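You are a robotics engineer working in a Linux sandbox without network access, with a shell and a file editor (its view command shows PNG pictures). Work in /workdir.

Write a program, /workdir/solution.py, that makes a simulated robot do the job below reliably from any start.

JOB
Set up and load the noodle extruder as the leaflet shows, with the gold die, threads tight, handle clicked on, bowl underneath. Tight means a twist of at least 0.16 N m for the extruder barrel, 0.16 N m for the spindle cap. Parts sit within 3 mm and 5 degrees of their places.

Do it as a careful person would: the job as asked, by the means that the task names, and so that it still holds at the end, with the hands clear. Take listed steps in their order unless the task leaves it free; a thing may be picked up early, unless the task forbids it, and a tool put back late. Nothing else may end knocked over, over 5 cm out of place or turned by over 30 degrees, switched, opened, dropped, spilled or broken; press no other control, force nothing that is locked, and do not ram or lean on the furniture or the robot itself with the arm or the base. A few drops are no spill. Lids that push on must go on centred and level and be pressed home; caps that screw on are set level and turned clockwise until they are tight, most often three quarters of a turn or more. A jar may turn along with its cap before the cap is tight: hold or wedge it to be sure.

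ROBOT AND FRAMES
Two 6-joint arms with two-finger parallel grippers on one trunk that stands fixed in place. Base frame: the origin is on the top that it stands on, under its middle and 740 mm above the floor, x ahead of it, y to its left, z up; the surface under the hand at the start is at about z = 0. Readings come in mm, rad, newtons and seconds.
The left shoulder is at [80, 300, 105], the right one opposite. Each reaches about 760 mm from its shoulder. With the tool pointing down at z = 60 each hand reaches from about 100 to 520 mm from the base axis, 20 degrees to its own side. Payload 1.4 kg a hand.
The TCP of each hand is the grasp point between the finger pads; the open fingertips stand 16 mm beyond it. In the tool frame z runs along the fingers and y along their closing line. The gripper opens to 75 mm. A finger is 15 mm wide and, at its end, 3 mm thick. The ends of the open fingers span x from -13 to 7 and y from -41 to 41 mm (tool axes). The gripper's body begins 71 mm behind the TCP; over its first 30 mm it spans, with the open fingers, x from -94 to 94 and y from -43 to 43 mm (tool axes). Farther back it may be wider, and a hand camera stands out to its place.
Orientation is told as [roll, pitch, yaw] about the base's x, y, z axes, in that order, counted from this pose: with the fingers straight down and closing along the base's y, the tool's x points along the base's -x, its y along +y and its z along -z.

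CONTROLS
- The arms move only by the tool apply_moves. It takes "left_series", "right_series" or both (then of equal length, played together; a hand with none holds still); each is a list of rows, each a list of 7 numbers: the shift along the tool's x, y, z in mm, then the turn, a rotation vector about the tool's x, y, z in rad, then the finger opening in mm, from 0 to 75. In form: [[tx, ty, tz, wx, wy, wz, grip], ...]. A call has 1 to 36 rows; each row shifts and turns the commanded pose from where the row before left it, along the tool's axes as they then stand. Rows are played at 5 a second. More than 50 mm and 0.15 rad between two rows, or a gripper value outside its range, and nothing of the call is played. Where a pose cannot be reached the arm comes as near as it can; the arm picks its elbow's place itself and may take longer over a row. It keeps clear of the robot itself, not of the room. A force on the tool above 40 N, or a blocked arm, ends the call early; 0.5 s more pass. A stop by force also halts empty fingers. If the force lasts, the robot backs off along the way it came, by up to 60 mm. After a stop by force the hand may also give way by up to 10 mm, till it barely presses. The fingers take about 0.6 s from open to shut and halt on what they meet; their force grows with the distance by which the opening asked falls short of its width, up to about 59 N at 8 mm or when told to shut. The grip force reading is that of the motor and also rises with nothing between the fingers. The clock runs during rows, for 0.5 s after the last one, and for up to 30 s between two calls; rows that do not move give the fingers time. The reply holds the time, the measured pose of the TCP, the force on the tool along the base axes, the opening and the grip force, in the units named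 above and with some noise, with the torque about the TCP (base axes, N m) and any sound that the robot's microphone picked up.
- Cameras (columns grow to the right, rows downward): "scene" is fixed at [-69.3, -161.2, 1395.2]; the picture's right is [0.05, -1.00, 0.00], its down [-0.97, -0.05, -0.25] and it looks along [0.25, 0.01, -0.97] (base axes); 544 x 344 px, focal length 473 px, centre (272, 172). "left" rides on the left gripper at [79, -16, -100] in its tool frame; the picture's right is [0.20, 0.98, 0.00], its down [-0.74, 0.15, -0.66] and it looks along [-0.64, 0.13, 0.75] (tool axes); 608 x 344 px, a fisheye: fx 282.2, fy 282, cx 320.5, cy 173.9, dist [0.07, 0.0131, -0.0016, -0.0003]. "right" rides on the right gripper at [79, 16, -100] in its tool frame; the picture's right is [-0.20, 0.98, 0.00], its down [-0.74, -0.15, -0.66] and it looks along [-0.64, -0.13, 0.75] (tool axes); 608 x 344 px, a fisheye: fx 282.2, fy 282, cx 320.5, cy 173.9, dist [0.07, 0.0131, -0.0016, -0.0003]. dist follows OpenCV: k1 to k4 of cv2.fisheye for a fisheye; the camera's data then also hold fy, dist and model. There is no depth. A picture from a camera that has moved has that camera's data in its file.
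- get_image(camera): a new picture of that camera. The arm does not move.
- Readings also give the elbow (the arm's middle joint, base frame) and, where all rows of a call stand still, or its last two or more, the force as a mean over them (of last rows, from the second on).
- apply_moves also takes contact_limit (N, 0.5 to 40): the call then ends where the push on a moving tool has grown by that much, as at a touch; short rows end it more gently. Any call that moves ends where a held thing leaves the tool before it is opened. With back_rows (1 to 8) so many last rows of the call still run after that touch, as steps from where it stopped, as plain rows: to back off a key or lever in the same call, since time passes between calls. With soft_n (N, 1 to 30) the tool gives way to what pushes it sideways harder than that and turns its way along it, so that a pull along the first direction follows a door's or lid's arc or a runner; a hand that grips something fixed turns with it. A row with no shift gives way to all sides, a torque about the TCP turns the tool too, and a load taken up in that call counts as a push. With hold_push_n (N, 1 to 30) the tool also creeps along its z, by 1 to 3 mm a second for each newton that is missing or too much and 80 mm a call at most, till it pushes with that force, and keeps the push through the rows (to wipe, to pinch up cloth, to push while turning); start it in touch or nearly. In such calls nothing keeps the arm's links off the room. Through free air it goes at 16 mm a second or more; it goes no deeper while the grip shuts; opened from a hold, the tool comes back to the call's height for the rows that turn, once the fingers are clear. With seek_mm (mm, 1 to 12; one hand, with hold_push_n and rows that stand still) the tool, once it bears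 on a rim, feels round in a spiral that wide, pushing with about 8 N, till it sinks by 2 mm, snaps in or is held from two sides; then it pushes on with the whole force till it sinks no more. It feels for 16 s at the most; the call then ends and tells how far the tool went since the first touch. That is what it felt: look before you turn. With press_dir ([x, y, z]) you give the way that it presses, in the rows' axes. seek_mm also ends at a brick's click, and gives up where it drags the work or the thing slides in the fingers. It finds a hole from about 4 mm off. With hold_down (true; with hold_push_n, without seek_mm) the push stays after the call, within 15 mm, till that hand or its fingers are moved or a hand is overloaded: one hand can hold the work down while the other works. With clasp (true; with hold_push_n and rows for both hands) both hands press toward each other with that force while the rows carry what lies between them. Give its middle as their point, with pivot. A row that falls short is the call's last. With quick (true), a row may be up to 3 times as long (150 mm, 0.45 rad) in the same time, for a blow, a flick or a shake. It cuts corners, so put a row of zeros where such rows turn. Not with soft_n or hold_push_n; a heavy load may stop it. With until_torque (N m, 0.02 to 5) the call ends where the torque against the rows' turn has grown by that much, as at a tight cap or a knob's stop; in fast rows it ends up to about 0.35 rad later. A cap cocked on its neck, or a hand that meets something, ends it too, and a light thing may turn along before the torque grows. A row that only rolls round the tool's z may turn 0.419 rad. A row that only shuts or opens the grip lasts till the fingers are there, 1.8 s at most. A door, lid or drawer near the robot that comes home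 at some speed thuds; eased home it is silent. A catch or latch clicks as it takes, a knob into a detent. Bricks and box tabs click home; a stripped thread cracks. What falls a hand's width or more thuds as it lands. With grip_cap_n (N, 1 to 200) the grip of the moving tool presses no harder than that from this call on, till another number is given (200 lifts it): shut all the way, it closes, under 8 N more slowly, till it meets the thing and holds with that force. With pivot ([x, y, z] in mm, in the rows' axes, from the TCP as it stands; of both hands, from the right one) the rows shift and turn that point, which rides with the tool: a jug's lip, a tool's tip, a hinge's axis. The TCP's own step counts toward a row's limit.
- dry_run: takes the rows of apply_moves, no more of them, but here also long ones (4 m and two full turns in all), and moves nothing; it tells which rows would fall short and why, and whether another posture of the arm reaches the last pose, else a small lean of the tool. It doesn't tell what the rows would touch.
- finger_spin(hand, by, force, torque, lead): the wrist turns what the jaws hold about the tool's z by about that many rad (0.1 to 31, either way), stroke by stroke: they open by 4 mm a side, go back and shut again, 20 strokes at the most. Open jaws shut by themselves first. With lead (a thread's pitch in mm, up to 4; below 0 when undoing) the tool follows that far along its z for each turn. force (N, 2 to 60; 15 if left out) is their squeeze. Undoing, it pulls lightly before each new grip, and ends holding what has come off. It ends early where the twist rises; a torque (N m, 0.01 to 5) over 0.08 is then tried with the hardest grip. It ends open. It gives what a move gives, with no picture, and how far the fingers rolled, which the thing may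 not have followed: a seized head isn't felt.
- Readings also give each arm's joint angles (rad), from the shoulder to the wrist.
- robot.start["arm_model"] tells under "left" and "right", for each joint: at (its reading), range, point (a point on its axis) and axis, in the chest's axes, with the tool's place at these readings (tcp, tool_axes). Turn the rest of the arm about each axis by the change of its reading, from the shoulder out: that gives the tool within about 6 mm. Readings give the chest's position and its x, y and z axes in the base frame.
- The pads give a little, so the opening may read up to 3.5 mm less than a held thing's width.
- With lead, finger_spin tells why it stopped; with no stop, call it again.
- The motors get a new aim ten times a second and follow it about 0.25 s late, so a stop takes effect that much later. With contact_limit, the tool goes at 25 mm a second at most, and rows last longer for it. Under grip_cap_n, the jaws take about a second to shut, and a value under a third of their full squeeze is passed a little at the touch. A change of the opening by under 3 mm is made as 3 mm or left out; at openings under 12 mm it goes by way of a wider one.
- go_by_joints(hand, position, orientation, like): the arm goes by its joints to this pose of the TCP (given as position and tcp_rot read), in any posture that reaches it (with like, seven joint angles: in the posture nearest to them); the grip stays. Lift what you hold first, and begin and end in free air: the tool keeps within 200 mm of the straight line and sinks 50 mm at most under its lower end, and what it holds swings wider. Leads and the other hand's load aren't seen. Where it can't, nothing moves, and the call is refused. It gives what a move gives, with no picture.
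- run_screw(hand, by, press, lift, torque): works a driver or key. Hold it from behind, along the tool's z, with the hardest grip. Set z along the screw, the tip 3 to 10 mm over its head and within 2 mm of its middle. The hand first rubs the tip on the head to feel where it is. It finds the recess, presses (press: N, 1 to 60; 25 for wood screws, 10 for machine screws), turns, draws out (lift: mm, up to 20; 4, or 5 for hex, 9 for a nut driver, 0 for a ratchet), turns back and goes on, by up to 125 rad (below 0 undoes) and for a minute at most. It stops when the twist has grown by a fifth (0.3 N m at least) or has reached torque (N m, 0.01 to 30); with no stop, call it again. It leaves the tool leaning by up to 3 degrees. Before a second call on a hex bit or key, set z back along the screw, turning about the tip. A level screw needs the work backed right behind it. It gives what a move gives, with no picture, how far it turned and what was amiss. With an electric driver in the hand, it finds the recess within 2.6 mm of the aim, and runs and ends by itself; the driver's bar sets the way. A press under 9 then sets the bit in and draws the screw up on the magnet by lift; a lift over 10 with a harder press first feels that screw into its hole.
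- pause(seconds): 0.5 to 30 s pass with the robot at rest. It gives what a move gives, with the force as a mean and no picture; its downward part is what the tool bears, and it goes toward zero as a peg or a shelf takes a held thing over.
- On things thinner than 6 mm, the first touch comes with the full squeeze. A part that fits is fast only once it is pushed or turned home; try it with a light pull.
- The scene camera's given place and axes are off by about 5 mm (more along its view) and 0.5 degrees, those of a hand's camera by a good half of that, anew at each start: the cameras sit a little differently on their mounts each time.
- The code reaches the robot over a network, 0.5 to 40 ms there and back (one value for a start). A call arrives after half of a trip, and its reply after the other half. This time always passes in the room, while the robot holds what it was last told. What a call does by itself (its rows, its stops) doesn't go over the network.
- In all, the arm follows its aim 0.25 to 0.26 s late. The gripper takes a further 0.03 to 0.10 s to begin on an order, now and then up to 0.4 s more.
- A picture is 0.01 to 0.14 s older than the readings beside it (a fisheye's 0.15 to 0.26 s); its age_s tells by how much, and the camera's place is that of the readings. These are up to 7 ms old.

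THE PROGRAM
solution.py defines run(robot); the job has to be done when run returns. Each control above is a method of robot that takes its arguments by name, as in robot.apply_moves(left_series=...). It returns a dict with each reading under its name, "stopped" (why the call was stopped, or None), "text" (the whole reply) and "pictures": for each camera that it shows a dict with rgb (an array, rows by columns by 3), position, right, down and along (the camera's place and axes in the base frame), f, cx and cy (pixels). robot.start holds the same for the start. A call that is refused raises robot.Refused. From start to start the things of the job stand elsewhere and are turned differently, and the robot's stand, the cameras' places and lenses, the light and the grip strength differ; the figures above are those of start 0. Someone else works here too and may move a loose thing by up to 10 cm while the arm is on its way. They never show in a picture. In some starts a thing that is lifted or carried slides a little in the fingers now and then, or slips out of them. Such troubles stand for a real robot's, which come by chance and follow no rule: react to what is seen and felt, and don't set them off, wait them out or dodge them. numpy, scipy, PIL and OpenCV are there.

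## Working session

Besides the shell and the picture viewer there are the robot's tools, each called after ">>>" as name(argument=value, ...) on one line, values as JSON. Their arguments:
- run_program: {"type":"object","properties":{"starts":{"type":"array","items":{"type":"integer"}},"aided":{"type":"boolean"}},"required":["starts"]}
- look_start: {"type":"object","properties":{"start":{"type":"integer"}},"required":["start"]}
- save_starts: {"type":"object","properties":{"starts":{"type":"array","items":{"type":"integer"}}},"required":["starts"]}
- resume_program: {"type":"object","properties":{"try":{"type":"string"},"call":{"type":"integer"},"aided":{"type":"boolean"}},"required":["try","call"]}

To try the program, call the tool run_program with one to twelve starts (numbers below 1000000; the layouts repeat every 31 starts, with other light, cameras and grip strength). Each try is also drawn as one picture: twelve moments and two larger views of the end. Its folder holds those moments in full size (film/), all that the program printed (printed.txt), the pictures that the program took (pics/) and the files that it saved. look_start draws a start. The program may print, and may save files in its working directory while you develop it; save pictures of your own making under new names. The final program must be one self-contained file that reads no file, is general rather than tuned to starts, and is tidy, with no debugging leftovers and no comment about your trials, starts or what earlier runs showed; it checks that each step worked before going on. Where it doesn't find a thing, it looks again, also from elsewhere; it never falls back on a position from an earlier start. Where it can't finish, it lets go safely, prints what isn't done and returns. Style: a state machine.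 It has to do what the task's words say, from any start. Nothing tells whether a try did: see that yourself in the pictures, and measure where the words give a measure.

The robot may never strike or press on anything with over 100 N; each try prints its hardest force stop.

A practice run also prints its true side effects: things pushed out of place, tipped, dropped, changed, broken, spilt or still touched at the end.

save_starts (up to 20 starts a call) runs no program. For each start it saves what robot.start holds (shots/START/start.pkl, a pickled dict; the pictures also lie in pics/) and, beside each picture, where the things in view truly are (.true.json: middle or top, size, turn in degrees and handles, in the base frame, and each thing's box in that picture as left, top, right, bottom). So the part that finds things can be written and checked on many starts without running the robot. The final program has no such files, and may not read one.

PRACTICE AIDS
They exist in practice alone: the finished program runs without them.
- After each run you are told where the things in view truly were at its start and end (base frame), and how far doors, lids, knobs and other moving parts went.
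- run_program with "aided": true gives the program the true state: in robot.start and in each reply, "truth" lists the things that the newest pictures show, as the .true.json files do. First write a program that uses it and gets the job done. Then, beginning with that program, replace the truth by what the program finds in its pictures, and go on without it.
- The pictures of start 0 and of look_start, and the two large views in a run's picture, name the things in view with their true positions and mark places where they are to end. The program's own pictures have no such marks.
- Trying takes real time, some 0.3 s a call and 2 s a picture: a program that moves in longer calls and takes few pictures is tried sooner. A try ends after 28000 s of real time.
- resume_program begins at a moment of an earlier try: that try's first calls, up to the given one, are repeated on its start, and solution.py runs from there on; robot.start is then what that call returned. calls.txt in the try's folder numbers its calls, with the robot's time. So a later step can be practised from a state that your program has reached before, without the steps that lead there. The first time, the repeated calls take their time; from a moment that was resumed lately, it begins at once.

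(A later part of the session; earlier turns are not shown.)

>>> run_program(starts=[324,325], aided=false)

```text
start 324: the program ran to its end; ended at 1591 s after 767 calls; force stops 0; side effects: none; picture: runs/063_start324/film.png
truly, at the start (base frame, mm): noodle extruder stand middle [274.0, 45.0, 47.0], turned -97.0 degrees; round hole die middle [216.0, 301.0, 19.0], turned -102.0 degrees; buckwheat dough roll middle [301.0, -99.0, 39.0], turned -81.0 degrees; extruder piston middle [196.0, -122.0, 20.0], turned -173.0 degrees; blue noodle bowl middle [245.0, -347.0, 26.0], turned -90.0 degrees; extruder barrel middle [240.0, 205.0, 33.0], turned 13.0 degrees; spindle cap middle [170.0, 416.0, 24.0], turned -36.0 degrees; spindle handle middle [250.0, -251.0, 19.0], turned -90.0 degrees; dough board middle [250.0, -245.0, 4.0], turned -90.0 degrees; extruder parts board middle [243.0, 360.0, 4.0], turned -102.0 degrees; purple towel middle [591.0, -390.0, 23.0], its own corners [[595.0, -309.0, 3.0], [480.0, -407.0, 9.0], [691.0, -449.0, 3.0], [559.0, -316.0, 48.0]], 27% lying open; slotted die middle [260.0, 487.0, 19.0], turned -102.0 degrees; noodle extruder leaflet middle [542.0, 45.0, 133.0], turned -78.0 degrees; noodle press thickness dial middle [798.0, 390.0, 150.0], turned to 0.0 degrees (shut 0.0, open 100.0)
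truly, at the end (base frame, mm): noodle extruder stand middle [274.0, 44.0, 47.0], turned -99.0 degrees; blue noodle bowl middle [281.0, 44.0, 35.0], turned -12.0 degrees; extruder barrel middle [279.0, 43.0, 120.0], turned 82.0 degrees; spindle cap middle [279.0, 43.0, 193.0], turned 169.0 degrees; spindle handle middle [279.0, 43.0, 239.0], turned -69.0 degrees; extruder parts board middle [243.0, 360.0, 4.0], turned -102.0 degrees; slotted die middle [260.0, 487.0, 19.0], turned -102.0 degrees; dough board middle [250.0, -245.0, 4.0], turned -90.0 degrees; purple towel middle [591.0, -390.0, 23.0], its own corners [[595.0, -309.0, 3.0], [480.0, -407.0, 9.0], [691.0, -449.0, 3.0], [559.0, -316.0, 48.0]], 27% lying open; noodle extruder leaflet middle [542.0, 45.0, 133.0], turned -78.0 degrees
truly, parts that move: noodle press thickness dial turns from 0 (shut) to 100 (open) degrees: 0 at the start, 0 to 0 on the way, 0 at the end

start 325: the program ran to its end; ended at 1631 s after 789 calls; force stops 0; side effects: none; picture: runs/063_start325/film.png
truly, at the start (base frame, mm): noodle extruder stand middle [262.0, 2.0, 47.0], turned -77.0 degrees; round hole die middle [261.0, 214.0, 19.0], turned 177.0 degrees; buckwheat dough roll middle [345.0, -197.0, 39.0], turned 49.0 degrees; extruder piston middle [241.0, -231.0, 20.0], turned -99.0 degrees; blue noodle bowl middle [295.0, -397.0, 26.0], turned -90.0 degrees; extruder barrel middle [433.0, 386.0, 28.0], turned -125.0 degrees; spindle cap middle [399.0, 273.0, 37.0], turned 94.0 degrees; spindle handle middle [300.0, -301.0, 19.0], turned -90.0 degrees; extruder parts board middle [328.0, 315.0, 4.0], turned -92.0 degrees; dough board middle [300.0, -295.0, 4.0], turned -90.0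 degrees; slotted die middle [322.0, 443.0, 19.0], turned -92.0 degrees; purple towel middle [641.0, -440.0, 23.0], its own corners [[645.0, -359.0, 3.0], [530.0, -457.0, 9.0], [741.0, -499.0, 3.0], [609.0, -366.0, 48.0]], 27% lying open; noodle extruder leaflet middle [562.0, -14.0, 133.0], turned -86.0 degrees
truly, at the end (base frame, mm): noodle extruder stand middle [262.0, 2.0, 47.0], turned -78.0 degrees; blue noodle bowl middle [266.0, 3.0, 35.0], turned 25.0 degrees; extruder barrel middle [267.0, 3.0, 120.0], turned 53.0 degrees; spindle cap middle [267.0, 3.0, 193.0], turned 88.0 degrees; spindle handle middle [267.0, 3.0, 239.0], turned -67.0 degrees; extruder parts board middle [328.0, 315.0, 4.0], turned -92.0 degrees; slotted die middle [322.0, 443.0, 19.0], turned -92.0 degrees; dough board middle [300.0, -295.0, 4.0], turned -90.0 degrees; purple towel middle [641.0, -440.0, 23.0], its own corners [[645.0, -359.0, 3.0], [530.0, -457.0, 9.0], [741.0, -499.0, 3.0], [609.0, -366.0, 48.0]], 27% lying open
truly, parts that move: noodle press thickness dial turns from 0 (shut) to 100 (open) degrees: 0 at the start, 0 to 0 on the way, 0 at the end
```

```bash
cd /workdir; for s in 324 325; do echo "== $s"; cat runs/063_start$s/printed.txt; cmp solution.py runs/063_start$s/solution.py && echo same; done; grep -nE "open\(['\"]|pickle|/workdir|truth" solution.py; for s in 217 218 219 220 221 222 223 224; do echo "== $s"; cut -c1-120 runs/061_start$s/printed.txt | uniq -c; done
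```

```text
== 324
same
== 325
same
== 217
      1 PICK: stopped in row 9 (left hand): the held thing left the tool; the commanded pose is now the measured one
== 218
      1 PICK: the barrel lies differently
      1 PICK: stopped in row 9 (right hand): the held thing left the tool; the commanded pose is now the measured one
      1 PICK: the cap is not where it was
== 219
      1 PICK: the barrel lies differently
      1 SEAT: the handle does not go in
== 220
      1 PICK: the dough is not where it was
== 221
      1 PICK: the handle is not where it was
     11 PICK: no grasp takes the handle to its place
      1 not done: handle
      1 not done: bowl
== 222
      1 CARRY: stopped in row 10 (left hand): the held thing left the tool; the commanded pose is now the measured one
      1 CARRY: stopped in row 15 (right hand): the held thing left the tool; the commanded pose is now the measured one
      1 PICK: the right hand is held back
      1 PICK: the dough cannot be made out in the fingers
      1 PICK: stopped in row 2 (left hand): the force on the tool passed its limit at 45 N (the readings are from after the stop
      1 PICK: stopped in row 2 (left hand): the force on the tool passed its limit at 44 N (the readings are from after the stop
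      1 PICK: stopped in row 2 (left hand): the force on the tool passed its limit at 46 N (the readings are from after the stop
      1 PICK: stopped in row 2 (left hand): the force on the tool passed its limit at 45 N (the readings are from after the stop
      1 PICK: the right hand is held back
      1 CARRY: the bowl sits otherwise in the fingers
      1 CHECK: the bowl does not sit right
      5 PICK: no free way for the left arm
== 223
      1 PICK: the cap lies differently
== 224
      1 SEAT: the stand does not match the pictures
```

View /workdir/runs/063_start324/film.png

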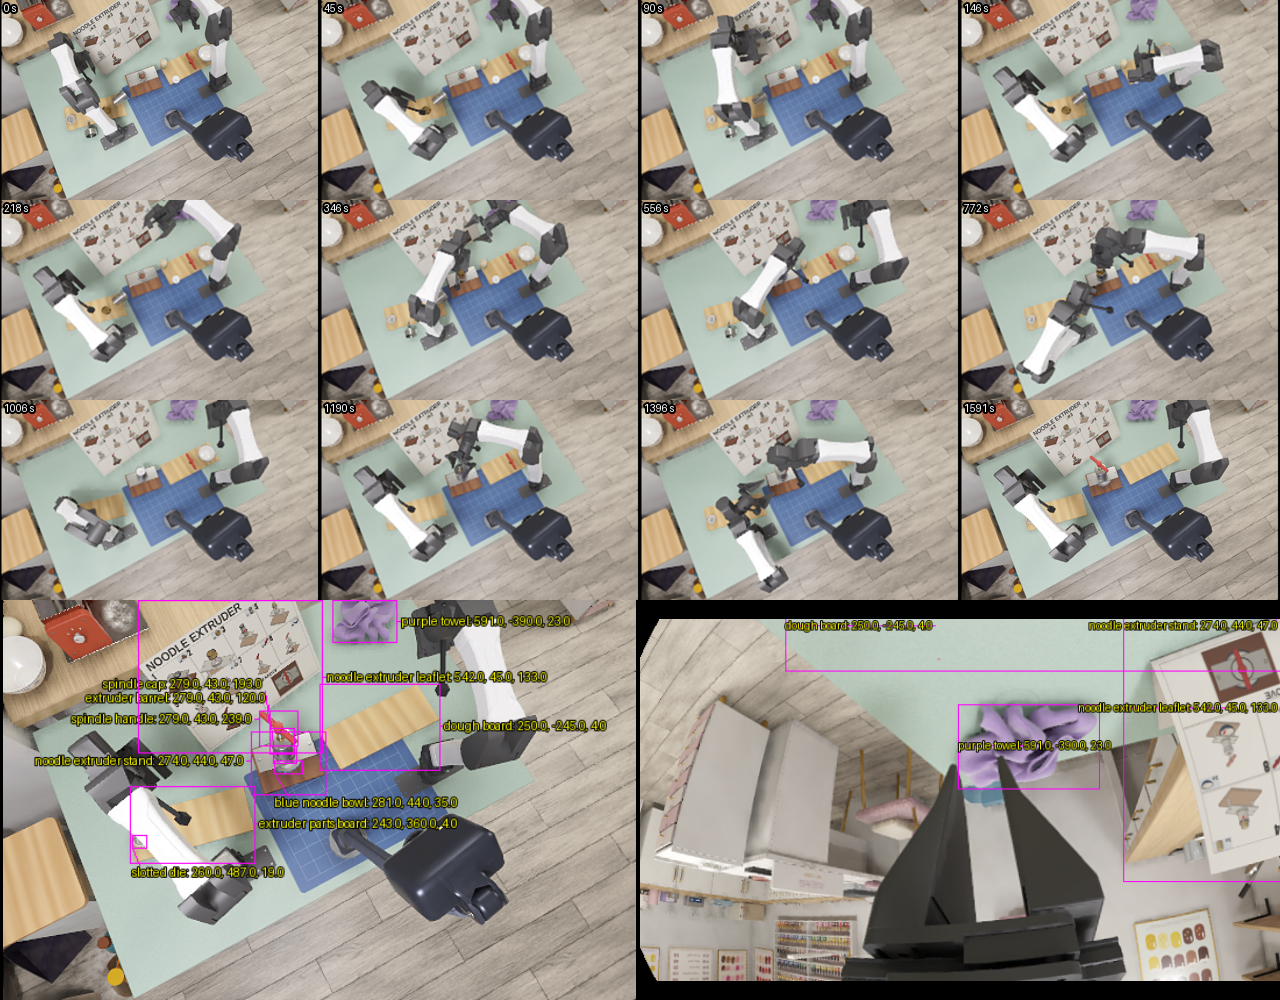

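View /workdir/runs/063_start325/film.png

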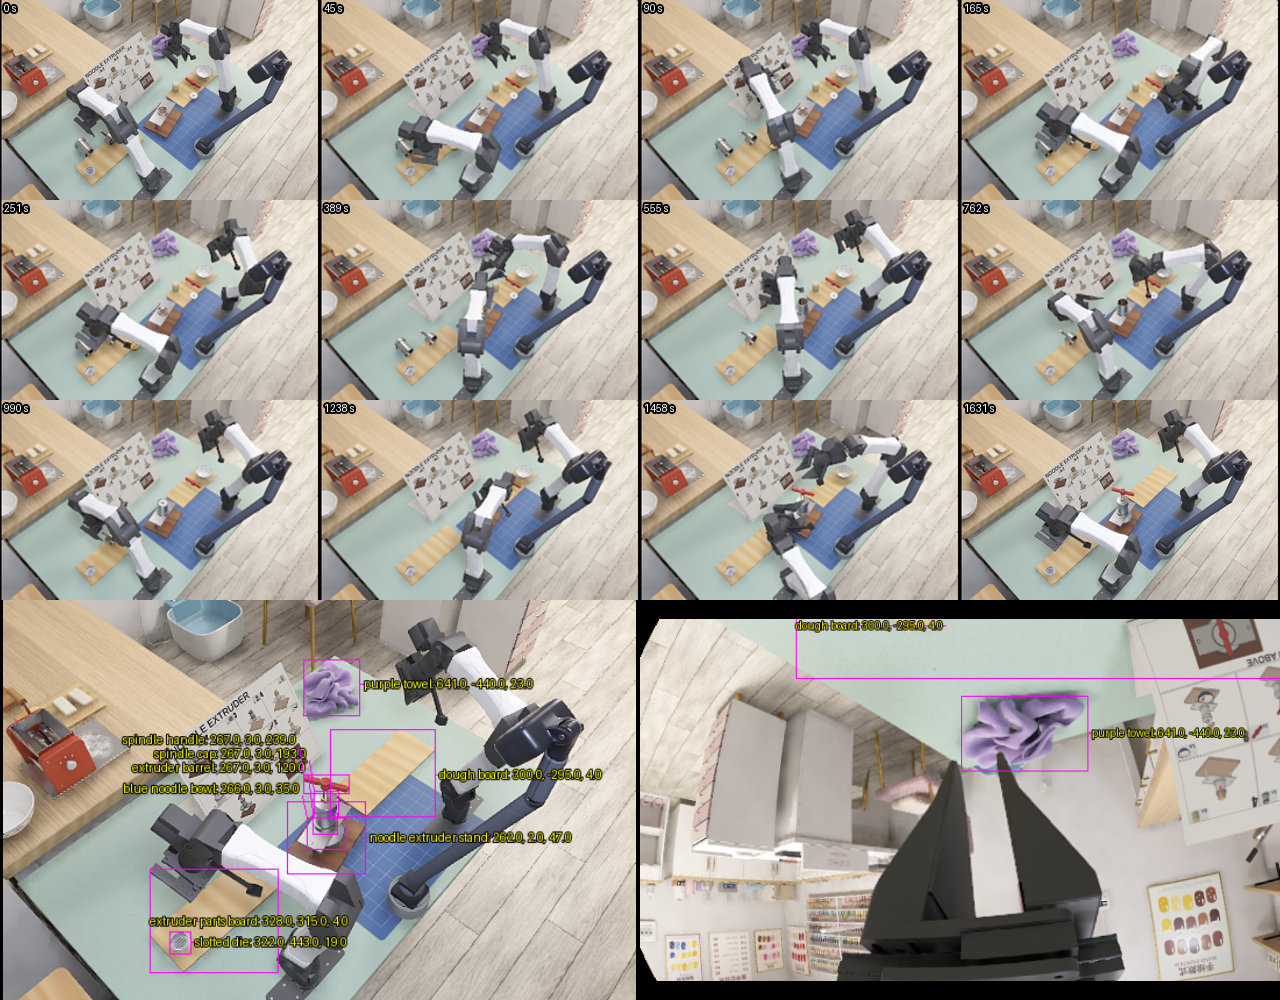

